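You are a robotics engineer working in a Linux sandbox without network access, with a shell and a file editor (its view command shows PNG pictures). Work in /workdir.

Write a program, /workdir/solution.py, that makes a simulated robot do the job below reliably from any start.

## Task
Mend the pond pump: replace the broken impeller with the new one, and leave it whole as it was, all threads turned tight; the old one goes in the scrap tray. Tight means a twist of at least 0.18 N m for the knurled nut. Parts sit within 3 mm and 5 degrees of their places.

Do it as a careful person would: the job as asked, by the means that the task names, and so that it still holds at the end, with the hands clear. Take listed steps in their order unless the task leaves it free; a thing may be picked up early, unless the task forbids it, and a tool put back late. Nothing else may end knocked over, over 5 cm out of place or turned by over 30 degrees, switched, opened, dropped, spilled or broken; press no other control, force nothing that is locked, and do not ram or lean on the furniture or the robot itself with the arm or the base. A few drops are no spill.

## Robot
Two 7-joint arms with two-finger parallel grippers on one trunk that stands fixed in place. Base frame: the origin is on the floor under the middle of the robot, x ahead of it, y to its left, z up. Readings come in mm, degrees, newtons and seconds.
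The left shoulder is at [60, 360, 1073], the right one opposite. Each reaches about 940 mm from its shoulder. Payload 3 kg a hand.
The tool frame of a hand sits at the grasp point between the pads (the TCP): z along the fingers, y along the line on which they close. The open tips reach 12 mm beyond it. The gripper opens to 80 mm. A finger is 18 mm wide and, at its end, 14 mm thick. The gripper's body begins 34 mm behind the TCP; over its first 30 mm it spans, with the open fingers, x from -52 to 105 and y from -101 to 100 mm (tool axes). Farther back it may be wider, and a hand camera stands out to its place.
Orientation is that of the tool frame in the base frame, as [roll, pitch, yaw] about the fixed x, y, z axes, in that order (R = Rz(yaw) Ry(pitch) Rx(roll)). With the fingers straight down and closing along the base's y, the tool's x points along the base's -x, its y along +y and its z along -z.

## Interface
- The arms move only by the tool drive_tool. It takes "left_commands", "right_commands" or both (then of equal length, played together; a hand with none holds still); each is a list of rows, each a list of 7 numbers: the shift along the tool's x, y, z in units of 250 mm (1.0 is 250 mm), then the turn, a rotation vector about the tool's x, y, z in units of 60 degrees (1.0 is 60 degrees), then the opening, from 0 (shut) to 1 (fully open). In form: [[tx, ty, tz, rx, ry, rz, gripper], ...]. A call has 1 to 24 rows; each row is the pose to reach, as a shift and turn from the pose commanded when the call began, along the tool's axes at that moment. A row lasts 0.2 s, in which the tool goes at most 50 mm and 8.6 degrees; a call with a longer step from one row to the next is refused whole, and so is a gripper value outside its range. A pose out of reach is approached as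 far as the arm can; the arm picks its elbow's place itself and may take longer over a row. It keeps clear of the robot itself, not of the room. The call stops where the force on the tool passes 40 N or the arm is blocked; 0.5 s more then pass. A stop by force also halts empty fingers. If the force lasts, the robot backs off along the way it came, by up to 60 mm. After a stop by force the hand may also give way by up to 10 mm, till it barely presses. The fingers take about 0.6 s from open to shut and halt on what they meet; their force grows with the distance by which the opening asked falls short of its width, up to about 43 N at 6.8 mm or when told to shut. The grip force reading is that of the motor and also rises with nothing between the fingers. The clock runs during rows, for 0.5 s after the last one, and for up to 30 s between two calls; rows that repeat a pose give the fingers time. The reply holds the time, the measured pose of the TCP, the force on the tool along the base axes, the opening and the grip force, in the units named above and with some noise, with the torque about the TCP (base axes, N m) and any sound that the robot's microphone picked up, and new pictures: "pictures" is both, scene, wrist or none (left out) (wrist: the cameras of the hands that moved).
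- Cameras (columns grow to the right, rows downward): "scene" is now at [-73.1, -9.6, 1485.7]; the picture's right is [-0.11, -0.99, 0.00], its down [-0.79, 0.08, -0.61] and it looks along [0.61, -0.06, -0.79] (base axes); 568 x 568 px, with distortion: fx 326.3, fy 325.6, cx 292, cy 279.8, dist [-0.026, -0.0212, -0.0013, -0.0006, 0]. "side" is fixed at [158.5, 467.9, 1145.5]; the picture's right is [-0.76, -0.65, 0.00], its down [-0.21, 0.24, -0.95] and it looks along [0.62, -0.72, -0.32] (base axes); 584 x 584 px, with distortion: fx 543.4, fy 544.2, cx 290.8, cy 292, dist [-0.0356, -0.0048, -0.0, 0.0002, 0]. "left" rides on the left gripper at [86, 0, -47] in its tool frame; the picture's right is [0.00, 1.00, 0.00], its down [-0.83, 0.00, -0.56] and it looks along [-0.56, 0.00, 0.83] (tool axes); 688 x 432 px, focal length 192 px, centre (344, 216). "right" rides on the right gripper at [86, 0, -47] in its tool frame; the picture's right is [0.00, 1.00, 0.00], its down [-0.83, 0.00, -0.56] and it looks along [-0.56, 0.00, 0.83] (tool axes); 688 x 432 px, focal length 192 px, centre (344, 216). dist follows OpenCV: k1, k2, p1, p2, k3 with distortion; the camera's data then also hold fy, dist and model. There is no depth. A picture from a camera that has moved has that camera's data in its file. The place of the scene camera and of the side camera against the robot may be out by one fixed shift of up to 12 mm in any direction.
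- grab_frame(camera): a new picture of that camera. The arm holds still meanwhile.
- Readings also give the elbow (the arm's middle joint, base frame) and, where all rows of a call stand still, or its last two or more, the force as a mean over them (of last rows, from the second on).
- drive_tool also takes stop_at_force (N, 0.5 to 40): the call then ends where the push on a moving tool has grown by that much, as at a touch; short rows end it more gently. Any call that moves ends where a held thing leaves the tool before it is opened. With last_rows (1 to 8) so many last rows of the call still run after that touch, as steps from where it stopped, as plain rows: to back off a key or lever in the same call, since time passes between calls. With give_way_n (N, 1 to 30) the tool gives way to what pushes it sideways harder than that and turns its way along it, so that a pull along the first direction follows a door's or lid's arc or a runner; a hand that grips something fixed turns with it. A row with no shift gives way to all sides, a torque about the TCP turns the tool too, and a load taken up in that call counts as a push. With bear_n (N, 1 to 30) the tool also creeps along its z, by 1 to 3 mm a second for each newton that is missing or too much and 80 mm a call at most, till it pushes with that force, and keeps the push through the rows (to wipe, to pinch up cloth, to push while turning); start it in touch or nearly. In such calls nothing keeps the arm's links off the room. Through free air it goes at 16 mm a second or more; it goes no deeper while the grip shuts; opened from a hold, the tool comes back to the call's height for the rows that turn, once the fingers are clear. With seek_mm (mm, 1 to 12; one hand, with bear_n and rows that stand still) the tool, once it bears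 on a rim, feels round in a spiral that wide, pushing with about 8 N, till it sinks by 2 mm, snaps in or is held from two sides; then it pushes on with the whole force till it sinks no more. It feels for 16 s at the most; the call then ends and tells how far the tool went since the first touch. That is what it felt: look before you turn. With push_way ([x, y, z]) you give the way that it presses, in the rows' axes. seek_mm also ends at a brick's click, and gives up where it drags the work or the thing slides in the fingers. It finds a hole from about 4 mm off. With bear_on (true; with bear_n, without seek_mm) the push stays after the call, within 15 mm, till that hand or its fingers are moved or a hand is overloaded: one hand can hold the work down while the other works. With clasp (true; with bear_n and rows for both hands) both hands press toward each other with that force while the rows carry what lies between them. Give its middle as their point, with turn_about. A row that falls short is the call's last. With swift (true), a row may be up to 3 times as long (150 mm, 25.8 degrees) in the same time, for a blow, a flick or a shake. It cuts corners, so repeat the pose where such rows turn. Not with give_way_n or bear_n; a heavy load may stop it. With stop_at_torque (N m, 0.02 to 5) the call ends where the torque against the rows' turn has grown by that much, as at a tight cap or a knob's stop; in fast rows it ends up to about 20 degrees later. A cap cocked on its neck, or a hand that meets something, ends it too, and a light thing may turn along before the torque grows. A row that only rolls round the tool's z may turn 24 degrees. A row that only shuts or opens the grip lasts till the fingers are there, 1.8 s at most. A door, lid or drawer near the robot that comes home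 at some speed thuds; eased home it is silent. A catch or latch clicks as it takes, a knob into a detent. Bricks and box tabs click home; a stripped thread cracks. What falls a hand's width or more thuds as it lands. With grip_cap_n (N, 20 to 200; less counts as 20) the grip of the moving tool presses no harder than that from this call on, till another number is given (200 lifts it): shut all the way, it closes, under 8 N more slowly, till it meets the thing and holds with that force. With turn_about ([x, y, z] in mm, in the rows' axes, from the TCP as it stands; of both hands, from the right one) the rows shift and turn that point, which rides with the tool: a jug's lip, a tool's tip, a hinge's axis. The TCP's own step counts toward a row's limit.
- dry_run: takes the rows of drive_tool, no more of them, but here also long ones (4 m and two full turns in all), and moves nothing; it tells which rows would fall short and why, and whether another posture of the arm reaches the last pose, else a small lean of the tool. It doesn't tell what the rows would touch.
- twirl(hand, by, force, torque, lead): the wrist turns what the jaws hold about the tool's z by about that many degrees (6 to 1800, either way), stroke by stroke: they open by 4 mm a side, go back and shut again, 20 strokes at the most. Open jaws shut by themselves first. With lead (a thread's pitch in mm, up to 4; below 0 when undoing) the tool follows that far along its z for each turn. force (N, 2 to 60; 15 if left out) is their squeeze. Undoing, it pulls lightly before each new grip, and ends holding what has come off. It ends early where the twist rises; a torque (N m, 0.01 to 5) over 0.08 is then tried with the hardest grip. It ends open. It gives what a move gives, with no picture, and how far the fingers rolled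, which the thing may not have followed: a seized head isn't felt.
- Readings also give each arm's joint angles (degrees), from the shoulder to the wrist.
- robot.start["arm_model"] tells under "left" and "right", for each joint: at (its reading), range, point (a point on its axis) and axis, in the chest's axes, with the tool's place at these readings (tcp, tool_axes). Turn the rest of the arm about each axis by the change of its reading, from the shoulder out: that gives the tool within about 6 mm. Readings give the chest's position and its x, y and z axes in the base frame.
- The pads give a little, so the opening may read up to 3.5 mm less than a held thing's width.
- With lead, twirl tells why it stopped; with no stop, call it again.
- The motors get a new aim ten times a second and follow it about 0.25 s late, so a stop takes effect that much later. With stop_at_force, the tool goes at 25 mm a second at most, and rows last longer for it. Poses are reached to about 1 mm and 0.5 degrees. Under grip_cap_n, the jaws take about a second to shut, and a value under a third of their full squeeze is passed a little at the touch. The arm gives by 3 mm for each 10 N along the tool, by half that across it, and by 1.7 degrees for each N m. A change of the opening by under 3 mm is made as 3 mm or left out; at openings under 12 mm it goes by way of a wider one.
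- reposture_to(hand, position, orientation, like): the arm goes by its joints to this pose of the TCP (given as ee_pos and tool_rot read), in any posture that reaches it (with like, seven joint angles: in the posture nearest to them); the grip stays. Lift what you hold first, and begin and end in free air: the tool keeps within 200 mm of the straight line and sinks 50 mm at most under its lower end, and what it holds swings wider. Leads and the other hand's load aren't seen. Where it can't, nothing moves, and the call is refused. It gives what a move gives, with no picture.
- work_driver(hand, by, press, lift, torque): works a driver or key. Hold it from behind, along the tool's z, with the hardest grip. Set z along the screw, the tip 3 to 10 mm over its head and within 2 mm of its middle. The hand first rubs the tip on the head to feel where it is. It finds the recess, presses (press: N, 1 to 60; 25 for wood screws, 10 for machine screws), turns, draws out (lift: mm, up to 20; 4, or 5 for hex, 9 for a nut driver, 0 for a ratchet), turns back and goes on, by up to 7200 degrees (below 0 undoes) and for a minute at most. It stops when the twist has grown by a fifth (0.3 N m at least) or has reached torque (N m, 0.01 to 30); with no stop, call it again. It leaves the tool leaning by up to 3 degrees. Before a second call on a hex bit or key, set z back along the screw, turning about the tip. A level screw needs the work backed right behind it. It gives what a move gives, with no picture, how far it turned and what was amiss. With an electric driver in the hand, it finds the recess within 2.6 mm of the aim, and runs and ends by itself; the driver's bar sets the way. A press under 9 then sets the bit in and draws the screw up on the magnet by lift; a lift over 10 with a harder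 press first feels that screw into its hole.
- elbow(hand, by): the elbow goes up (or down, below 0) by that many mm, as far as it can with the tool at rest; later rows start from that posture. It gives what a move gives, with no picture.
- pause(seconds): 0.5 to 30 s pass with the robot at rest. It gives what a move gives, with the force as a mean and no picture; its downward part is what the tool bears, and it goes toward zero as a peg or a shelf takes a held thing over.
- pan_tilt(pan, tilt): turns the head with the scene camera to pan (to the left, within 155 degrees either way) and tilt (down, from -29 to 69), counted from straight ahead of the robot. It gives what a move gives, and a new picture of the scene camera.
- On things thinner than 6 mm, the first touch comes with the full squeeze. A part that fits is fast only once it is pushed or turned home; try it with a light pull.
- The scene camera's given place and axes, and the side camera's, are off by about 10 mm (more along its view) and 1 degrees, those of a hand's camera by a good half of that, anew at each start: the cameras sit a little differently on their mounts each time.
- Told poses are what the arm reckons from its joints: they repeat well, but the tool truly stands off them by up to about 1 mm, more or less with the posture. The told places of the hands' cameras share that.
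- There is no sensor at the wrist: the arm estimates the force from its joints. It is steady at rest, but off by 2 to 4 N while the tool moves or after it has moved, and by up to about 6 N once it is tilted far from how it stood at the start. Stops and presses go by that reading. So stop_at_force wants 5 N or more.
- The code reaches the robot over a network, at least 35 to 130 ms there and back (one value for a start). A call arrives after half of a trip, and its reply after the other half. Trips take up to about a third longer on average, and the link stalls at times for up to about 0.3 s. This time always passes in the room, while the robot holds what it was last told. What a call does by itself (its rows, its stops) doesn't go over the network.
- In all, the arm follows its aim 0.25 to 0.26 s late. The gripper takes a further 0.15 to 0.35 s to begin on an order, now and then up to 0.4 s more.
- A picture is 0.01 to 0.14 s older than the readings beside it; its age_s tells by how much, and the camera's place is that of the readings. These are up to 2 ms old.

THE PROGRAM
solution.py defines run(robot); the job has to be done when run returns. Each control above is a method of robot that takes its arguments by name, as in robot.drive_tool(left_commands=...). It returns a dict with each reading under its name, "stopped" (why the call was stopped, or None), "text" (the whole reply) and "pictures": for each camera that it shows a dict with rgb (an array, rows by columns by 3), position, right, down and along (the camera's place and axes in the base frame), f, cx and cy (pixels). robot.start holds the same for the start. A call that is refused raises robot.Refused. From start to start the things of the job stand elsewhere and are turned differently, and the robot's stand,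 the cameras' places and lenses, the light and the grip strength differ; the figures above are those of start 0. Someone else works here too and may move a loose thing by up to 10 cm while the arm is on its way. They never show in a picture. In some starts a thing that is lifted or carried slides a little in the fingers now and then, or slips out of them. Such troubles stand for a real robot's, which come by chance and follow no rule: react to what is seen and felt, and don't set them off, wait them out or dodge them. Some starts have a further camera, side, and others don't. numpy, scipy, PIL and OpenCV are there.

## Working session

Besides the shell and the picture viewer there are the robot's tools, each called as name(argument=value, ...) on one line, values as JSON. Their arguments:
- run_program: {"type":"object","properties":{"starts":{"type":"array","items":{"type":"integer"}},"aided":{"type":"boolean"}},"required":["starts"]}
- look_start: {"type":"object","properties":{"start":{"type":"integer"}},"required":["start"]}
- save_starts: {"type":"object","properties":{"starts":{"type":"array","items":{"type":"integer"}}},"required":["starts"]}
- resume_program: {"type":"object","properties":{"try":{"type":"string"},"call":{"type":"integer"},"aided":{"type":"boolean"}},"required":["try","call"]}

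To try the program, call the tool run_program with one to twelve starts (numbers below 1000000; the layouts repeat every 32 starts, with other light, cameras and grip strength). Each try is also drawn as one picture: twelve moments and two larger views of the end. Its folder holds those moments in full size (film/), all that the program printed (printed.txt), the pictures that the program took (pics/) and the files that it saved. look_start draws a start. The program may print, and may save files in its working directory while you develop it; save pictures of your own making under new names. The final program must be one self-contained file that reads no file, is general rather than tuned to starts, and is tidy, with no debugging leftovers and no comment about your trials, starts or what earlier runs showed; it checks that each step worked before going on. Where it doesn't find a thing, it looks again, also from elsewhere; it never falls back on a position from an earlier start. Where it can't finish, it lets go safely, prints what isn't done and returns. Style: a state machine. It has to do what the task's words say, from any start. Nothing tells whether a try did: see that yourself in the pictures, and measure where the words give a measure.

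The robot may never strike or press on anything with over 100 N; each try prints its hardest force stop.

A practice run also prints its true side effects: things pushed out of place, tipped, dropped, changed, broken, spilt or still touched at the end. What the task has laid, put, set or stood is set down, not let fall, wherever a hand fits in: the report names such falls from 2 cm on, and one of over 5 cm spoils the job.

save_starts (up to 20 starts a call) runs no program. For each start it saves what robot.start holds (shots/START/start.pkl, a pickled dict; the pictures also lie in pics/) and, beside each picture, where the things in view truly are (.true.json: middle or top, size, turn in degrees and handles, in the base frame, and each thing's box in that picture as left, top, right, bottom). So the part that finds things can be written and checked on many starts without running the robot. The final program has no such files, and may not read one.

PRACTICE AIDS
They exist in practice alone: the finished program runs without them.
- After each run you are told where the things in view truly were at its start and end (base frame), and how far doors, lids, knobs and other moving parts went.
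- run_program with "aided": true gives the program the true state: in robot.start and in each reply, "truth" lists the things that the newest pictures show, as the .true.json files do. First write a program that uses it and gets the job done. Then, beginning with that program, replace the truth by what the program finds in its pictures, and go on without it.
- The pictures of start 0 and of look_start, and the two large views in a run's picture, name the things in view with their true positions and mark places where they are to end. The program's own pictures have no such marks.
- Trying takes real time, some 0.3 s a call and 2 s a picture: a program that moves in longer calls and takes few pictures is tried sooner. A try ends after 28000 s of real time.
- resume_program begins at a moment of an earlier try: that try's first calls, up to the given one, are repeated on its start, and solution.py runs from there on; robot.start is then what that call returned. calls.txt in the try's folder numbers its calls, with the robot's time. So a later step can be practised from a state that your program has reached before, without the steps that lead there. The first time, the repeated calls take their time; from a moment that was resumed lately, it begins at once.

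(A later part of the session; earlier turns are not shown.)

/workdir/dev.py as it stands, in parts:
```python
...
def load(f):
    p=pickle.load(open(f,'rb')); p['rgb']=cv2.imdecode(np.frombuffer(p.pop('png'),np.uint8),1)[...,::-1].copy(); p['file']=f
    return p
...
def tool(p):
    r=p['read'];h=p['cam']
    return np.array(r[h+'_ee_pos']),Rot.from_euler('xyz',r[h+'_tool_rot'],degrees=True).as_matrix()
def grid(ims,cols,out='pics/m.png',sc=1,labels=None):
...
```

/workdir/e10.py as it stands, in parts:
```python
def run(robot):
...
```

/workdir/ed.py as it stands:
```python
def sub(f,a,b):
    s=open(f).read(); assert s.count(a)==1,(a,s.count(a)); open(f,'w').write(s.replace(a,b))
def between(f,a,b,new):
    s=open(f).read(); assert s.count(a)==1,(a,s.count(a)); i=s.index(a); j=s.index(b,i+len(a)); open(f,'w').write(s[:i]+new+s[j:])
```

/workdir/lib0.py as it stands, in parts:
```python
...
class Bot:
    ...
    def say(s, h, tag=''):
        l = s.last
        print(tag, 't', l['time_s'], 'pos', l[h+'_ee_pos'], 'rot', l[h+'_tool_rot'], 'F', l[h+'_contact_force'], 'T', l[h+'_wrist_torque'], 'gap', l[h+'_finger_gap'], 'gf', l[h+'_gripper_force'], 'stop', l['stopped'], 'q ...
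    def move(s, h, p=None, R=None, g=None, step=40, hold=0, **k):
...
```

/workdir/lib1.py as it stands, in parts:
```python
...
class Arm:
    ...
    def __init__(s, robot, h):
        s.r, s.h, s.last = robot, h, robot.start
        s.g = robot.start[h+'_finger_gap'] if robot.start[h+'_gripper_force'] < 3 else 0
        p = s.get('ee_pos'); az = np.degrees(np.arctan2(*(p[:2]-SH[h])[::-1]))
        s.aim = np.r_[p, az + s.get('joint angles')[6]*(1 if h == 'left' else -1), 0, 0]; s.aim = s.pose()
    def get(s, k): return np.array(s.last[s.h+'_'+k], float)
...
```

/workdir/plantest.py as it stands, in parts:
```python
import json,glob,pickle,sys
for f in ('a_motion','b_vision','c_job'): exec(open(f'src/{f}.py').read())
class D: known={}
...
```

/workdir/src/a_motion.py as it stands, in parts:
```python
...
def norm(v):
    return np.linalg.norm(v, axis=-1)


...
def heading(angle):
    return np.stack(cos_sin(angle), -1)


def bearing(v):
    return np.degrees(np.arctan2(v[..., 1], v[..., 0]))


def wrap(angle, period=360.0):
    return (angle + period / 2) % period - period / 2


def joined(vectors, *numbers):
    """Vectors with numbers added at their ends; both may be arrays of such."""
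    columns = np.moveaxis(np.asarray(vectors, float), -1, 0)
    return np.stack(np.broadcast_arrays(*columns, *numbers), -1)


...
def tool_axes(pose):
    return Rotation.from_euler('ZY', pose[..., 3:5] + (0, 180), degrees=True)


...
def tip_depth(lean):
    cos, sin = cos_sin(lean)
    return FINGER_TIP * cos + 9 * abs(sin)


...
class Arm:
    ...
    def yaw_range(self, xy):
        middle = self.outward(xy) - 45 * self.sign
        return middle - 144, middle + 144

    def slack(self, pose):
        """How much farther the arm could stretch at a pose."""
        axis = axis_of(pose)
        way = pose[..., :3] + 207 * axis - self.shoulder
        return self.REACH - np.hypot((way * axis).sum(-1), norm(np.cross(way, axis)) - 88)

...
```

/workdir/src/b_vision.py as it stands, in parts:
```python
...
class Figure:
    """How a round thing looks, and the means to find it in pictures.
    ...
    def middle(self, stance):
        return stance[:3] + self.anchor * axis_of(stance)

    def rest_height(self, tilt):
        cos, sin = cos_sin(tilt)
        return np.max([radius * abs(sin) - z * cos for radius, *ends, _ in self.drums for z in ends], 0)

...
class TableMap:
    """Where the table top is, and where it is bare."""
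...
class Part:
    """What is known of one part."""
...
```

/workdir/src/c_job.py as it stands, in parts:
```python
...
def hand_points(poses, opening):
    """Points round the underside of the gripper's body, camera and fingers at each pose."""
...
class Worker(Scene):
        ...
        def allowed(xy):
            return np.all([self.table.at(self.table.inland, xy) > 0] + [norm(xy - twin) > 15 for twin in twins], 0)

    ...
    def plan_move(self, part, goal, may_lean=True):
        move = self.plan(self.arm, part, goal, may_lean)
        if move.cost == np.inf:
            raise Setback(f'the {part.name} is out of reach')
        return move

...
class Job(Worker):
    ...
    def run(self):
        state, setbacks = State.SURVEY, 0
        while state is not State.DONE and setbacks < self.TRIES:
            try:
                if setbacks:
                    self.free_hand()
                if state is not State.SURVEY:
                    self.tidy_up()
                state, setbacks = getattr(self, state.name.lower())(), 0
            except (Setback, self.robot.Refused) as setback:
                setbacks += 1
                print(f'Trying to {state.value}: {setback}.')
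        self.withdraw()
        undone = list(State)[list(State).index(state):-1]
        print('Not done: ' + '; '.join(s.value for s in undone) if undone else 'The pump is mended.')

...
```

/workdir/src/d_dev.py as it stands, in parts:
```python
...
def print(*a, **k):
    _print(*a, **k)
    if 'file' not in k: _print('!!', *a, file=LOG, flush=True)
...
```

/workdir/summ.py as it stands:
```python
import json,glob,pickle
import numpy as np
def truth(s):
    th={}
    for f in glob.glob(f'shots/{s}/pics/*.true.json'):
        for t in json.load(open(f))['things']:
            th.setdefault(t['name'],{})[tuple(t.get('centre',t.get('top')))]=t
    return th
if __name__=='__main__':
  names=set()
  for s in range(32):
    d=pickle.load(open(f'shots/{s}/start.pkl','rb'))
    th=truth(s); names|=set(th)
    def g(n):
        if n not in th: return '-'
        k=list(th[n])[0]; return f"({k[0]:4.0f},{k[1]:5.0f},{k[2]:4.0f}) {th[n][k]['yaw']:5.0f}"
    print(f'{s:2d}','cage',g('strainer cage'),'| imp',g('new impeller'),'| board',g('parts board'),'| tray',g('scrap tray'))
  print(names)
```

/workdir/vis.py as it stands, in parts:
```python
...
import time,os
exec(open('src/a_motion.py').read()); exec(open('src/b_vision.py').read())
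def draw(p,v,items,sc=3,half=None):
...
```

```bash
cd /workdir && python3 - <<'EOF'
import json,glob
from summ import truth
for s in (0,21,22):
    t=truth(s)
    for n in t:
        print(s,n,[{k:v for k,v in x.items() if k not in('name','box')} for x in t[n].values()][:2])
EOF
cat > fake.py <<'EOF'
"""kinematic fake robot: checks the logic and the planning, not physics or vision"""
import json,glob,pickle,sys,time,traceback
src=''.join(open(f'src/{f}.py').read() for f in ('a_motion','b_vision','c_job')); open('/tmp/sol.py','w').write(src)
sys.path.insert(0,'/tmp'); import sol; from sol import *
np.set_printoptions(precision=1,suppress=True,linewidth=200)
class P:
    def __init__(s,name,shape,fig,st,where): s.name,s.shape,s.fig,s.where=name,shape,fig,where; s.set(st); s.tw=0
    def set(s,st): s.p=np.array(st[:3],float); s.R=Rotation.from_euler('ZY',st[3:],degrees=True)
    @property
    def st(s):
        a=s.R.apply(UP); t=np.degrees(np.arccos(np.clip(a[2],-1,1)))
        return joined(s.p,bearing(a) if 1<t<179 else bearing(s.R.apply([1,0,0])),t)
    def bulk(s): return [(x,y,r-1,z-1) for x,y,r,z in Part('',s.shape,s.fig).bulk(s.st)]
class Fake:
    class Refused(Exception): pass
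    def __init__(s,n,slip,verbose):
        s.rng=np.random.default_rng(n); s.slip=slip; s.v=verbose; n%=32
        T={t['name']:t for f in sorted(glob.glob(f'shots/{n}/pics/*.true.json')) for t in json.load(open(f))['things']}; s.T=T
        s.start=pickle.load(open(f'shots/{n}/start.pkl','rb'))
        c=T['strainer cage']; s.pump=np.array(c['centre'][:2]); s.home=s.pump.copy(); s.turn=c['yaw']
        t=T['scrap tray']; s.tray=np.array(t.get('top',t.get('centre'))[:2]); s.ty=wrap(t['yaw'],90); s.board=np.array(T['parts board']['centre'][:2]) if 'parts board' in T else np.array([2000.,0])
        ni=T.get('new impeller'); nxy=np.array(ni['centre'][:2]) if ni else s.board-(130,0); tilt=125 if ni and ni['tilt']>20 else 0
        s.parts=[P('cage',CAGE,CAGE_LOOK,[*s.pump,CAGE.seat,s.turn,0],'pump'),P('cover',COVER,COVER_LOOK,[*s.pump,DECK,s.turn,0],'pump')]
        s.parts+=[P('nut',NUT,NUT_LOOK,[*s.stud(k),NUT.seat,0,0],'pump') for k in range(3)]
        s.parts+=[P('old',IMPELLER,OLD_LOOK,[*s.pump,IMPELLER.seat,0,0],'pump'),P('new',IMPELLER,NEW_LOOK,[*nxy,TABLE+NEW_LOOK.rest_height(tilt),40,tilt],'table')]
        s.arm={h:dict(p=np.array(s.start[h+'_ee_pos']),R=Rotation.from_euler('xyz',s.start[h+'_tool_rot'],degrees=True),gap=80.,held=None,F=0,T=0) for h in ('left','right')}
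        s.t=0; s.calls=0; s.pics=0; s.notes=[]; s.slips=0; s.moved=0
    def stud(s,k): return s.pump+51*heading(s.turn+120*k)
    def note(s,t):
        st=[]; f=sys._getframe(1)
        while f:
            if f.f_code.co_filename.endswith('sol.py') and f.f_code.co_name not in('play','go','call','run'): st.append(f.f_code.co_name)
            f=f.f_back
        t+=' @'+'.'.join(st[::-1])
        if t not in s.notes: s.notes.append(t)
        if s.v: print('   ##',t)
    def inland(s,xy):
        d=xy-s.tray; u,v=d@heading(s.ty),d@heading(s.ty+90)
        return np.minimum(np.minimum(u+262,420-u),np.minimum(v+430,1000-v))
    def reply(s,h,stopped=None,text='',pic=False):
        r=dict(stopped=stopped,text=text+(stopped or ''),time_s=s.t,pictures={h:dict(p=s.arm[h]['p'].copy(),R=s.arm[h]['R'])} if pic else {}); s.pics+=pic; s.calls+=1
        for k,a in s.arm.items(): r.update({k+'_ee_pos':a['p'].round(1),k+'_tool_rot':a['R'].as_euler('xyz',degrees=True).round(1),k+'_finger_gap':a['gap'],k+'_contact_force':[0,0,a['F']],k+'_wrist_torque':[0,0,a['T']],k+'_joint angles':np.zeros(7)})
        if s.v:
            st=[]; f=sys._getframe(1)
            while f:
                if f.f_code.co_filename.endswith('sol.py') and f.f_code.co_name not in('play','go','call','run'): st.append(f.f_code.co_name)
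                f=f.f_back
            a=s.arm[h]; print(s.calls,int(s.t),h[0],'.'.join(st[::-1]),a['p'],(a['R']*tool_axes(np.zeros(5))).as_euler('ZYX',degrees=True),a['gap'],stopped or '')
        if s.calls>4000: raise RuntimeError('endless')
        return r
    def reposture_to(s,hand,position,orientation,like=None):
        a=s.arm[hand]; assert a['held'] is None
        if a['p'][2]<TABLE+200: s.note('reposture low')
        a['p']=np.array(position); a['R']=Rotation.from_euler('xyz',orientation,degrees=True); s.t+=4; return s.reply(hand)
    def floor(s,q):
        d=norm(q.p[:2]-s.pump); st=q.st
        if st[4]<3:
            if q.shape is NUT:
                if min(norm(q.p[:2]-s.stud(k)) for k in range(3))<1.5: return NUT.seat+THREAD,'pump'
            elif d<(3 if q.shape is CAGE else 1.3) and (q.shape is not COVER or abs(wrap(st[3]-s.turn,120))<1.2): return q.shape.seat+2.5*(q.shape is CAGE),'pump'
        base=(DECK+6*(s.parts[1].where=='pump') if d<66 else TABLE+4 if norm(q.p[:2]-s.tray)<55 else TABLE+26 if norm(q.p[:2]-s.board)<40 else TABLE)
        return base+q.fig.rest_height(st[4]),'table'
    def drop(s,q,far):
        t=q.st; tilt=(s.rng.choice(q.fig.rests) if q.shape in(NUT,IMPELLER) else 0) if far else 0 if t[4]<18 else min(q.fig.rests[1:],key=lambda r:abs(r-t[4]))
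        for k in range(200):
            xy=t[:2]+s.rng.normal(size=2)*(far+k)
            if not far or (s.inland(xy)>25 and norm(xy-s.pump)>70+q.shape.radius and norm(xy-s.tray)>80+q.shape.radius and norm(xy-s.board)>55+q.shape.radius and all(norm(xy-o.p[:2])>o.shape.radius+q.shape.radius for o in s.parts if o is not q)): break
        q.set([*xy,0,s.rng.uniform(-180,180) if far else t[3],tilt]); z,q.where=s.floor(q); q.p[2]=z
        if not far and t[2]-z>12: s.note(f'{q.name} let fall {t[2]-z:.0f}')
    def drive_tool(s,left_commands=None,right_commands=None,pictures=None,stop_at_force=None,grip_cap_n=None,bear_n=None,seek_mm=None,**k):
        h='left' if left_commands else 'right'; rows=np.array(left_commands or right_commands); a=s.arm[h]; assert 1<=len(rows)<=24 and np.isfinite(rows).all()
        p0,R0=a['p'].copy(),a['R']; poses=[(p0+R0.apply(r[:3]*250),R0*Rotation.from_rotvec(r[3:6]*60,degrees=True)) for r in rows]
        for (p,R),(q,S) in zip([(p0,R0)]+poses,poses):
            w=(R.inv()*S).as_rotvec(degrees=True)
            if norm(p-q)>50 or norm(w)>(24.01 if norm(w[:2])<0.01 and norm(p-q)<1.01 else 8.6): s.note('REFUSED step'); raise s.Refused('step')
        s.t+=0.7; text=''; a['F']=a['T']=0; arm=s.job.arms[h=='right']
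        for (p,R),row in zip(poses,rows):
            s.t+=max(0.2,norm(p-a['p'])/25 if stop_at_force else 0); want=row[6]*80; q=a['held']
            yaw,lean,_=(R*tool_axes(np.zeros(5))).as_euler('ZYX',degrees=True)
            if arm.slack(joined(p,yaw,lean))<-12: s.note('out of reach'); return s.reply(h,None,'out of reach',bool(pictures))
            if abs(wrap(yaw-np.mean(arm.yaw_range(p[:2]))))>160: s.note('wrist limit')
            if norm(p-s.arm['left' if h=='right' else 'right']['p'])<260: s.note('hands near')
            if q and want>q.shape.width:
                a['held']=None
                if q.where=='hand': s.drop(q,0)
                q=None
            if not q and want<a['gap']:
                for o in s.parts:
                    ax=o.R.apply(UP); d=p-o.p; along=d@ax
                    if want<o.shape.width<a['gap'] and norm(d-along*ax)<(3 if o.st[4]<3 else 12) and o.shape.hold-12<along<o.shape.grip+12 and abs(R.apply([0,1,0])@d)<3:
                        a['held']=q=o; a['rel']=(R.inv().apply(o.p-p),R.inv()*o.R); s.t+=1
                        if not(o.where=='pump' and (o.shape is NUT or o.shape is COVER and any(n.where=='pump' for n in s.parts[2:5]))): o.where='hand'
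            a['gap']=q.shape.width if q else want; stop=None; spin=-(a['R'].inv()*R).as_rotvec(degrees=True)[2]
            if q and q.where=='pump' and q.shape is NUT:
                q.p[2]=min(q.p[2]+spin/360,NUT.seat+THREAD)
                if q.p[2]<NUT.seat: q.p[2]=NUT.seat; a['T']=0.35
                if q.p[2]>NUT.seat+THREAD-0.03 and p[2]-a['p'][2]>1.5: q.where='hand'; a['rel']=(R.inv().apply(q.p-a['p']),R.inv()*q.R)
                elif p[2]-a['p'][2]>1.5: s.note('pulled at a fast nut')
            elif q and q.where=='pump':
                d=(p-a['p'])[:2]; s.pump=s.pump+d
                for o in s.parts:
                    if o.where=='pump': o.p[:2]+=d
            if q and q.where=='hand':
                q.p=p+R.apply(a['rel'][0]); q.R=R*a['rel'][1]; z,_=s.floor(q)
                if q.p[2]<z-0.3:
                    if not stop_at_force and not bear_n: s.note(f'{q.name} rammed')
                    p=p+UP*(z-q.p[2]); q.p[2]=z; stop='force'
                for o in s.parts:
                    if o is not q and not(_=='pump' and o.where=='pump'):
                        for x,y,r,top in o.bulk():
                            if norm(q.p[:2]-(x,y))<r+q.shape.radius*0.9 and q.p[2]<top-1: s.note(f'{q.name} hits {o.name}')
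                if not stop and s.slips<3 and s.rng.random()<s.slip*norm(p-a['p'])/300:
                    s.slips+=1; s.drop(q,60 if q.shape is NUT else 25); a['held']=None; a['gap']=0; stop='the held thing left the tool'; s.note(f'(slip {q.name} to {q.st})'); a['p'],a['R']=p,R
                    return s.reply(h,stop,'')
            if not q and a['gap']<5:
                for o in s.parts:
                    top=o.p[2]+o.shape.height+tip_depth(lean)
                    if o.where=='pump' and norm(p[:2]-o.p[:2])<12 and p[2]<top:
                        if stop_at_force: p=p.copy(); p[2]=top; stop='force'
                        elif o.shape is CAGE:
                            a['F']=(top-p[2])*3
                            if a['F']>20 and o.p[2]>CAGE.seat: o.p[2]=CAGE.seat; text='heard: snap\n'
            else:
                pts=hand_points(joined(p,yaw,lean)[None],a['gap'])[0]
                th=[('table',(0,0,9e3,TABLE)),('board',(*s.board,48,TABLE+26)),('housing',(*s.pump,69,DECK))]+[('stud',(*s.stud(k),3,STUD_TOP)) for k in range(3)]+[(o.name,b) for o in s.parts if o is not q and (o.st[4]<3 or norm(o.p-p)>90) for b in o.bulk()]
                for n,(x,y,r,top) in th:
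                    if ((norm(pts[:,:2]-(x,y))<r)&(pts[:,2]<top-0.5)).any(): s.note(f'hand hits {n}')
            a['p'],a['R']=p,R
            if stop: return s.reply(h,stop,"is now the measured one\n",bool(pictures))
        if s.slip and not s.moved and not a['held'] and s.rng.random()<0.02:
            L=[o for o in s.parts if o.where=='table' and o.name!='old' and norm(o.p-a['p'])>170]
            if L: o=L[s.rng.integers(len(L))]; s.drop(o,50); s.moved=1; s.note(f'(moved {o.name} to {o.st})')
        return s.reply(h,None,text,bool(pictures))
class FView:
    def __init__(s,p,mount=None): s.p=p['p']
    def remount(s,m): pass
def ffind(fig,view,near,within,floors,tilts=(0,),allowed=None,leeway=None):
    C=[joined(W.pump,TABLE,0,0)] if fig is HOUSING_LOOK else [q.st for q in W.parts if q.fig is fig and q.where!='hand']
    C=[c+joined(W.rng.normal(size=2)*0.15,0,0,0) for c in C if norm(fig.middle(c)[:2]-near)<within and (not allowed or allowed(c[:2])) and norm(c[:2]-view.p[:2])<(view.p[2]-TABLE+47)*2.2
       and (floors is None or min(abs(c[2]-fig.rest_height(c[4])-f) for f in floors)<8 and min(abs(c[4]-t) for t in tilts)<15)]
    return [(0.8,c) for c in sorted(C,key=lambda c:norm(c[:2]-near))]
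def fturn(views,mid,feat): return (W.parts[1].st[3] if feat[0][0] is HOLE_LOOK else W.turn)%120,0.8
def fmap(s,view,pump):
    G=s.GRID; s.inland=np.maximum(W.inland(G),0); bare=(s.inland>0)&(norm(G-W.pump)>100)&(norm(G-W.tray)>80)&(norm(G-W.board)>58)&(norm(G-W.parts[6].p[:2])>30)&((G-W.pump)@heading(W.ty)<270)
    for k in (1.1,1.2,1.3): bare&=norm(G-(view.p[:2]-(86,0))*(1-k)-W.pump*k)>70*k
    s.room=s.CELL*ndimage.distance_transform_edt(bare)
sol.View=FView; Figure.find=ffind; Figure.hunt=lambda f,views,near,within,allowed:ffind(f,views[0],near,within,None,allowed=allowed); Figure.refine=lambda f,v,st,l:st
sol.find_turn=fturn; sol.find_mount=lambda f,si,st,d:(np.zeros(6),si[0][1]); TableMap.__init__=fmap; TableMap.find_tray=lambda s,v:W.tray.copy()
if __name__=='__main__':
    import io,contextlib
    for n in eval(sys.argv[1]):
        v=len(sys.argv)>3; W=Fake(n,float(sys.argv[2]),v); W.job=Job(W); out=io.StringIO(); t0=time.time()
        with contextlib.redirect_stdout(sys.stdout if v else out):
            try: W.job.run()
            except Exception: print(traceback.format_exc(-4))
        ok=all(q.where=='pump' and abs(q.p[2]-q.shape.seat)<0.1 for q in W.parts if q.name!='old') and norm(W.parts[5].p[:2]-W.tray)<50 and norm(W.pump-W.home)<20
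        print(n,'OK' if ok else 'FAIL',f'{W.calls} calls {W.pics} pics {W.t:.0f}s cpu {time.time()-t0:.0f}')
        for l in W.notes+[l for l in out.getvalue().splitlines() if 'is mended' not in l]: print('     ',l)
EOF
python3 fake.py "range(4)" 0
```

```text
0 pump housing [{'centre': [685.0, -97.0, 783.0], 'size': [154.0, 169.0, 87.0], 'yaw': -123.0, 'tilt': 0, 'foot_top_z': [740.0, 827.0]}]
0 new impeller [{'centre': [670.0, 197.0, 774.0], 'size': [46.0, 46.0, 68.0], 'yaw': -33.0, 'tilt': 0, 'foot_top_z': [740.0, 808.0]}]
0 pump cover [{'centre': [676.0, -84.0, 826.0], 'size': [128.0, 128.0, 32.0], 'yaw': -123.0, 'tilt': 0, 'foot_top_z': [810.0, 842.0]}]
0 knurled nut [{'centre': [648.0, -126.0, 824.0], 'size': [26.0, 26.0, 17.0], 'yaw': -123.0, 'tilt': 0, 'foot_top_z': [816.0, 833.0]}, {'centre': [653.0, -38.0, 824.0], 'size': [26.0, 26.0, 17.0], 'yaw': -123.0, 'tilt': 0, 'foot_top_z': [816.0, 833.0]}]
0 strainer cage [{'centre': [676.0, -83.0, 840.0], 'size': [139.0, 138.0, 75.0], 'yaw': -123.0, 'tilt': 0, 'foot_top_z': [802.0, 877.0]}]
0 scrap tray [{'top': [746.0, -339.0, 744.0], 'size': [120.0, 100.0], 'yaw': -97.0}]
0 parts board [{'centre': [810.0, 187.0, 753.0], 'size': [80.0, 80.0, 26.0], 'yaw': -97.0, 'tilt': 0, 'foot_top_z': [740.0, 766.0]}]
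21 pump housing [{'centre': [725.0, 217.0, 783.0], 'size': [154.0, 169.0, 87.0], 'yaw': -46.0, 'tilt': 0, 'foot_top_z': [740.0, 827.0]}]
21 new impeller [{'centre': [553.0, 486.0, 765.0], 'size': [46.0, 46.0, 68.0], 'yaw': -120.0, 'tilt': 128, 'foot_top_z': [719.0, 811.0]}]
21 pump cover [{'centre': [710.0, 212.0, 826.0], 'size': [128.0, 128.0, 32.0], 'yaw': -46.0, 'tilt': 0, 'foot_top_z': [810.0, 842.0]}]
21 knurled nut [{'centre': [724.0, 261.0, 824.0], 'size': [26.0, 26.0, 17.0], 'yaw': -46.0, 'tilt': 0, 'foot_top_z': [816.0, 833.0]}, {'centre': [660.0, 200.0, 824.0], 'size': [26.0, 26.0, 17.0], 'yaw': -46.0, 'tilt': 0, 'foot_top_z': [816.0, 833.0]}]
21 strainer cage [{'centre': [710.0, 212.0, 840.0], 'size': [139.0, 138.0, 75.0], 'yaw': -46.0, 'tilt': 0, 'foot_top_z': [802.0, 877.0]}]
21 scrap tray [{'top': [829.0, -29.0, 744.0], 'size': [120.0, 100.0], 'yaw': -78.0}, {'centre': [829.0, -29.0, 755.0], 'size': [130.0, 110.0, 30.0], 'yaw': -78.0, 'tilt': 0, 'foot_top_z': [740.0, 770.0]}]
21 parts board [{'centre': [661.0, 515.0, 753.0], 'size': [80.0, 80.0, 26.0], 'yaw': -71.0, 'tilt': 0, 'foot_top_z': [740.0, 766.0]}]
22 pump housing [{'centre': [809.0, -64.0, 783.0], 'size': [154.0, 169.0, 87.0], 'yaw': -124.0, 'tilt': 0, 'foot_top_z': [740.0, 827.0]}]
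22 new impeller [{'centre': [902.0, 203.0, 786.0], 'size': [46.0, 46.0, 68.0], 'yaw': 58.0, 'tilt': 0, 'foot_top_z': [752.0, 820.0]}]
22 pump cover [{'centre': [800.0, -50.0, 826.0], 'size': [128.0, 128.0, 32.0], 'yaw': -124.0, 'tilt': 0, 'foot_top_z': [810.0, 842.0]}]
22 knurled nut [{'centre': [772.0, -92.0, 824.0], 'size': [26.0, 26.0, 17.0], 'yaw': -124.0, 'tilt': 0, 'foot_top_z': [816.0, 833.0]}, {'centre': [851.0, -54.0, 824.0], 'size': [26.0, 26.0, 17.0], 'yaw': -124.0, 'tilt': 0, 'foot_top_z': [816.0, 833.0]}]
22 strainer cage [{'centre': [800.0, -50.0, 840.0], 'size': [139.0, 138.0, 75.0], 'yaw': -124.0, 'tilt': 0, 'foot_top_z': [802.0, 877.0]}]
22 scrap tray [{'top': [814.0, -280.0, 744.0], 'size': [120.0, 100.0], 'yaw': -94.0}, {'centre': [814.0, -280.0, 755.0], 'size': [130.0, 110.0, 30.0], 'yaw': -94.0, 'tilt': 0, 'foot_top_z': [740.0, 770.0]}]
0 FAIL 234 calls 76 pics 473s cpu 2
      cage rammed @cage_off.pick.shut_on.jaws
      old hits cover @cover_off.pick.shut_on.jaws
      hand hits cover @cover_off.pick.shut_on.jaws
      hand hits cover @free_hand.jaws
      hand hits cover @free_hand
      Trying to take the cover off: the fingers missed the pump cover.
      Trying to take the cover off: the pump is not to be seen.
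      Trying to take the cover off: the pump is not to be seen.
      Trying to take the cover off: the pump is not to be seen.
      Trying to take the cover off: the pump is not to be seen.
      Trying to take the cover off: the pump is not to be seen.
      Trying to take the cover off: the pump is not to be seen.
      Trying to take the cover off: the pump is not to be seen.
      Not done: take the cover off; put the broken impeller in the tray; seat the new impeller; seat the cover; turn the nuts tight; slide the pump back to its place; press the cage on
1 FAIL 234 calls 76 pics 474s cpu 2
      cage rammed @cage_off.pick.shut_on.jaws
      old hits cover @cover_off.pick.shut_on.jaws
      hand hits cover @cover_off.pick.shut_on.jaws
      hand hits cover @free_hand.jaws
      hand hits cover @free_hand
      Trying to take the cover off: the fingers missed the pump cover.
      Trying to take the cover off: the pump is not to be seen.
      Trying to take the cover off: the pump is not to be seen.
      Trying to take the cover off: the pump is not to be seen.
      Trying to take the cover off: the pump is not to be seen.
      Trying to take the cover off: the pump is not to be seen.
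      Trying to take the cover off: the pump is not to be seen.
      Trying to take the cover off: the pump is not to be seen.
      Not done: take the cover off; put the broken impeller in the tray; seat the new impeller; seat the cover; turn the nuts tight; slide the pump back to its place; press the cage on
2 FAIL 94 calls 32 pics 196s cpu 1
      cage rammed @cage_off.pick.shut_on.jaws
      hand hits cover @pump_near.drag_pump.shut_on.jaws
      hand hits cover @free_hand.jaws
      hand hits cover @free_hand
      hand hits cover @withdraw.free_hand.jaws
      hand hits cover @withdraw.free_hand
      Trying to draw the pump within reach: the fingers missed the pump cover.
      Trying to draw the pump within reach: the fingers missed the pump cover.
      Trying to draw the pump within reach: the fingers missed the pump cover.
      Trying to draw the pump within reach: the fingers missed the pump cover.
      Trying to draw the pump within reach: the fingers missed the pump cover.
      Trying to draw the pump within reach: the fingers missed the pump cover.
      Trying to draw the pump within reach: the fingers missed the pump cover.
      Trying to draw the pump within reach: the fingers missed the pump cover.
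      Not done: draw the pump within reach; undo the nuts; take the cover off; put the broken impeller in the tray; seat the new impeller; seat the cover; turn the nuts tight; slide the pump back to its place; press the cage on
3 FAIL 84 calls 29 pics 170s cpu 1
      cage rammed @cage_off.pick.shut_on.jaws
      hand hits cover @pump_near.drag_pump.shut_on.jaws
      hand hits cover @free_hand.jaws
      hand hits cover @free_hand
      hand hits cover @withdraw.free_hand.jaws
      hand hits cover @withdraw.free_hand
      Trying to draw the pump within reach: the fingers missed the pump cover.
      Trying to draw the pump within reach: the fingers missed the pump cover.
      Trying to draw the pump within reach: the fingers missed the pump cover.
      Trying to draw the pump within reach: the fingers missed the pump cover.
      Trying to draw the pump within reach: the fingers missed the pump cover.
      Trying to draw the pump within reach: the fingers missed the pump cover.
      Trying to draw the pump within reach: the fingers missed the pump cover.
      Trying to draw the pump within reach: the fingers missed the pump cover.
      Not done: draw the pump within reach; undo the nuts; take the cover off; put the broken impeller in the tray; seat the new impeller; seat the cover; turn the nuts tight; slide the pump back to its place; press the cage on
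```

```bash
cd /workdir && python3 - <<'EOF'
from ed import *
sub('fake.py',"s.parts[2:5]))): o.where='hand'\n","s.parts[2:5]))): o.where='hand'\n                        break\n")
sub('fake.py',"if q.p[2]<z-0.3:","if q.p[2]<z-0.3 and (q.p[2]<z-3 or p[2]<a['p'][2]-0.01):")
EOF
python3 fake.py "range(32)" 0 | cut -c1-200 | uniq | head -120
```

```text
0 OK 446 calls 57 pics 881s cpu 3
1 OK 445 calls 57 pics 893s cpu 3
2 OK 463 calls 61 pics 923s cpu 3
3 OK 466 calls 61 pics 930s cpu 4
4 OK 449 calls 57 pics 894s cpu 3
5 OK 432 calls 54 pics 858s cpu 3
6 OK 446 calls 55 pics 874s cpu 3
7 OK 473 calls 63 pics 949s cpu 4
8 OK 472 calls 61 pics 934s cpu 4
9 OK 473 calls 65 pics 934s cpu 4
10 OK 441 calls 57 pics 881s cpu 3
11 OK 446 calls 58 pics 887s cpu 3
12 OK 446 calls 55 pics 869s cpu 3
13 OK 449 calls 58 pics 901s cpu 4
14 OK 446 calls 57 pics 895s cpu 3
15 OK 442 calls 57 pics 886s cpu 3
16 OK 450 calls 59 pics 893s cpu 3
17 OK 465 calls 61 pics 925s cpu 4
18 OK 458 calls 62 pics 908s cpu 4
19 OK 466 calls 62 pics 933s cpu 4
20 OK 531 calls 71 pics 1033s cpu 5
      out of reach @pump_back.drag_pump
      Trying to slide the pump back to its place: the pump did not follow the hand.
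21 OK 468 calls 62 pics 937s cpu 4
      hand hits board @new_in.install.set_aside.pick.reach_round
      hand hits board @new_in.install.set_aside.pick.shut_on.jaws
      hand hits housing @new_in.install.set_aside.pick.reach_round
      hand hits housing @new_in.install.set_aside.pick.shut_on.jaws
22 OK 528 calls 69 pics 1040s cpu 4
23 OK 445 calls 57 pics 891s cpu 3
24 OK 447 calls 57 pics 889s cpu 3
25 OK 438 calls 54 pics 865s cpu 3
26 OK 448 calls 58 pics 895s cpu 3
      hand hits board @nuts_on.install.pick.reach_round
      hand hits board @nuts_on.install.pick.shut_on.jaws
27 OK 445 calls 57 pics 885s cpu 3
28 OK 447 calls 59 pics 890s cpu 3
29 OK 466 calls 61 pics 923s cpu 4
30 OK 432 calls 52 pics 852s cpu 3
31 OK 446 calls 57 pics 887s cpu 3
```

```bash
cd /workdir && python3 fake.py "[20]" 0 v | grep -n "drag_pump" | head -40 | cut -c1-200; python3 fake.py "[21]" 0 v | grep "set_aside" | cut -c1-200
```

```text
28:28 68 l pump_near.drag_pump.reach_round.look.travel [789.2  60.4 878.8] [-128.    6.    0.] 64.0 
29:29 69 l pump_near.drag_pump.reach_round [790.1  61.2 863.8] [-128.    6.    0.] 44.0 
30:30 71 l pump_near.drag_pump.reach_round [792.   63.6 834. ] [-128.    6.    0.] 44.0 
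31:31 73 l pump_near.drag_pump.shut_on.jaws [792.   63.6 834. ] [-128.    6.    0.] 29 
32:32 74 l pump_near.drag_pump.rise [792.   63.6 841. ] [-128.    6.    0.] 29 
33:33 78 l pump_near.drag_pump [722.2  92.1 841. ] [-128.    6.    0.] 29 
34:34 79 l pump_near.drag_pump.rise [722.2  92.1 834. ] [-128.    6.    0.] 29 
35:35 80 l pump_near.drag_pump.jaws [722.2  92.1 834. ] [-128.    6.    0.] 44.0 
36:36 82 l pump_near.drag_pump [719.6  88.8 873.8] [-128.    6.    0.] 44.0 
37:37 84 l pump_near.drag_pump.look_at_pump.look_round.look.travel [722.2  92.1 885. ] [-22.  -0.   0.] 80.0 
433:433 873 l pump_back.drag_pump.reach_round.look.travel [719.4  74.4 875.1] [-98.  24.   0.] 64.0 
434:434 875 l pump_back.drag_pump.reach_round [720.1  79.9 861.4] [-98.  24.   0.] 44.0 
435:435 876 l pump_back.drag_pump.reach_round [721.8  92.  834. ] [-98.  24.   0.] 44.0 
436:436 878 l pump_back.drag_pump.shut_on.jaws [721.8  92.  834. ] [-98.  24.   0.] 29 
437:437 879 l pump_back.drag_pump.rise [721.8  92.  841. ] [-98.  24.   0.] 29 
438:   ## out of reach @pump_back.drag_pump
439:438 882 l pump_back.drag_pump [770.3  72.5 841. ] [-98.  24.   0.] 29 
440:439 884 l pump_back.drag_pump.rise [770.3  72.5 834. ] [-98.  24.   0.] 29 
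441:440 885 l pump_back.drag_pump.jaws [770.3  72.5 834. ] [-98.  24.   0.] 44.0 
442:441 886 l pump_back.drag_pump [768.1  56.4 870.5] [-98.  24.   0.] 44.0 
443:442 889 l pump_back.drag_pump.look_at_pump.look_round.look.travel [788.4  65.3 885. ] [-22.  -0.   0.] 80.0 
444:443 890 l pump_back.drag_pump.look_at_pump.look_round.look.travel [770.3  72.7 885. ] [-22.  -0.   0.] 80.0 
449:447 896 l pump_back.drag_pump.reach_round.look.travel [770.6  72.8 885. ] [172.   0.   0.] 64.0 
450:448 897 l pump_back.drag_pump.reach_round.look.travel [765.7  73.4 878.8] [172.   6.   0.] 64.0 
451:449 898 l pump_back.drag_pump.reach_round [767.6  73.  863.8] [172.   6.   0.] 44.0 
452:450 900 l pump_back.drag_pump.reach_round [770.7  72.6 834. ] [172.   6.   0.] 44.0 
453:451 902 l pump_back.drag_pump.shut_on.jaws [770.7  72.6 834. ] [172.   6.   0.] 29 
454:452 903 l pump_back.drag_pump.rise [770.7  72.6 841. ] [172.   6.   0.] 29 
455:453 905 l pump_back.drag_pump [791.9  63.9 841. ] [172.   6.   0.] 29 
456:454 907 l pump_back.drag_pump.rise [791.9  63.9 834. ] [172.   6.   0.] 29 
457:455 908 l pump_back.drag_pump.jaws [791.9  63.9 834. ] [172.   6.   0.] 44.0 
458:456 909 l pump_back.drag_pump [787.7  64.5 873.8] [172.   6.   0.] 44.0 
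459:457 911 l pump_back.drag_pump.look_at_pump.look_round.look.travel [787.7  64.5 879.8] [-45.8  -0.    0. ] 80.0 
460:458 913 l pump_back.drag_pump.look_at_pump.look_round.look.travel [788.4  65.3 885. ] [-22.  -0.  -0.] 80.0 
536:      out of reach @pump_back.drag_pump
199 430 r new_in.install.set_aside.use.rest.travel [ 595.6 -165.   990. ] [20. -0.  0.] 80.0 
200 434 r new_in.install.set_aside.use.rest.unwind [ 370.  -388.3 1060. ] [ 0. -0.  0.] 80.0 
201 438 l new_in.install.set_aside.use.unwind [595.6 165.  990. ] [-20.  -0.   0.] 34.0 
202 442 l new_in.install.set_aside.pick.reach_round.look.travel [621.5 543.6 788.8] [40. 44.  0.] 64.0 
   ## hand hits board @new_in.install.set_aside.pick.reach_round
   ## hand hits board @new_in.install.set_aside.pick.reach_round
203 443 l new_in.install.set_aside.pick.reach_round [613.7 536.9 778. ] [40. 44.  0.] 42.0 
   ## hand hits board @new_in.install.set_aside.pick.reach_round
   ## hand hits board @new_in.install.set_aside.pick.reach_round
   ## hand hits board @new_in.install.set_aside.pick.reach_round
   ## hand hits board @new_in.install.set_aside.pick.reach_round
   ## hand hits board @new_in.install.set_aside.pick.reach_round
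   ## hand hits board @new_in.install.set_aside.pick.reach_round
204 445 l new_in.install.set_aside.pick.reach_round [597.8 523.5 756.4] [40. 44.  0.] 42.0 
   ## hand hits board @new_in.install.set_aside.pick.shut_on.jaws
205 447 l new_in.install.set_aside.pick.shut_on.jaws [597.8 523.5 756.4] [40. 44.  0.] 13 
206 453 l new_in.install.set_aside.put.bring_over.travel [710.4  57.  815.7] [ 10. -45.   0.] 13 
207 454 l new_in.install.set_aside.put.bring_over.travel [710.4  57.  815.7] [ 10. -45.   0.] 13 
208 455 l new_in.install.set_aside.put.feel_down.rise [710.4  57.  803.8] [ 10. -45.   0.] 13 force
209 456 l new_in.install.set_aside.put.let_go.jaws [710.4  57.  803.8] [ 10. -45.   0.] 34.0 
210 457 l new_in.install.set_aside.put.let_go [688.1  53.1 826.4] [ 10. -45.   0.] 34.0 
211 460 l new_in.install.set_aside.locate.look_round.look.travel [713.8  57.7 883. ] [25.2 -0.  -0. ] 80.0 
212 462 l new_in.install.set_aside.locate.look_round.look.travel [713.8  57.6 883. ] [-74.8   0.    0. ] 80.0 
213 465 l new_in.install.set_aside.pick.reach_round.look.travel [748.7  64.  814.9] [-170.  -12.   -0.] 64.0 
214 466 l new_in.install.set_aside.pick.reach_round [745.3  63.1 800.2] [-170.  -12.   -0.] 42.0 
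   ## hand hits housing @new_in.install.set_aside.pick.reach_round
   ## hand hits housing @new_in.install.set_aside.pick.reach_round
   ## hand hits housing @new_in.install.set_aside.pick.reach_round
215 468 l new_in.install.set_aside.pick.reach_round [739.2  62.1 770.8] [-170.  -12.   -0.] 42.0 
   ## hand hits housing @new_in.install.set_aside.pick.shut_on.jaws
216 470 l new_in.install.set_aside.pick.shut_on.jaws [739.2  62.1 770.8] [-170.  -12.   -0.] 13 
217 473 l new_in.install.set_aside.put.bring_over.travel [682.  52. 814.] [-170.   58.   -0.] 13 
218 475 l new_in.install.set_aside.put.feel_down.rise [682.   52.  801.8] [-170.   58.   -0.] 13 force
219 476 l new_in.install.set_aside.put.let_go.jaws [682.   52.  801.8] [-170.   58.   -0.] 34.0 
220 477 l new_in.install.set_aside.put.let_go [655.3  47.3 818.8] [-170.   58.   -0.] 34.0 
      hand hits board @new_in.install.set_aside.pick.reach_round
      hand hits board @new_in.install.set_aside.pick.shut_on.jaws
      hand hits housing @new_in.install.set_aside.pick.reach_round
      hand hits housing @new_in.install.set_aside.pick.shut_on.jaws
```

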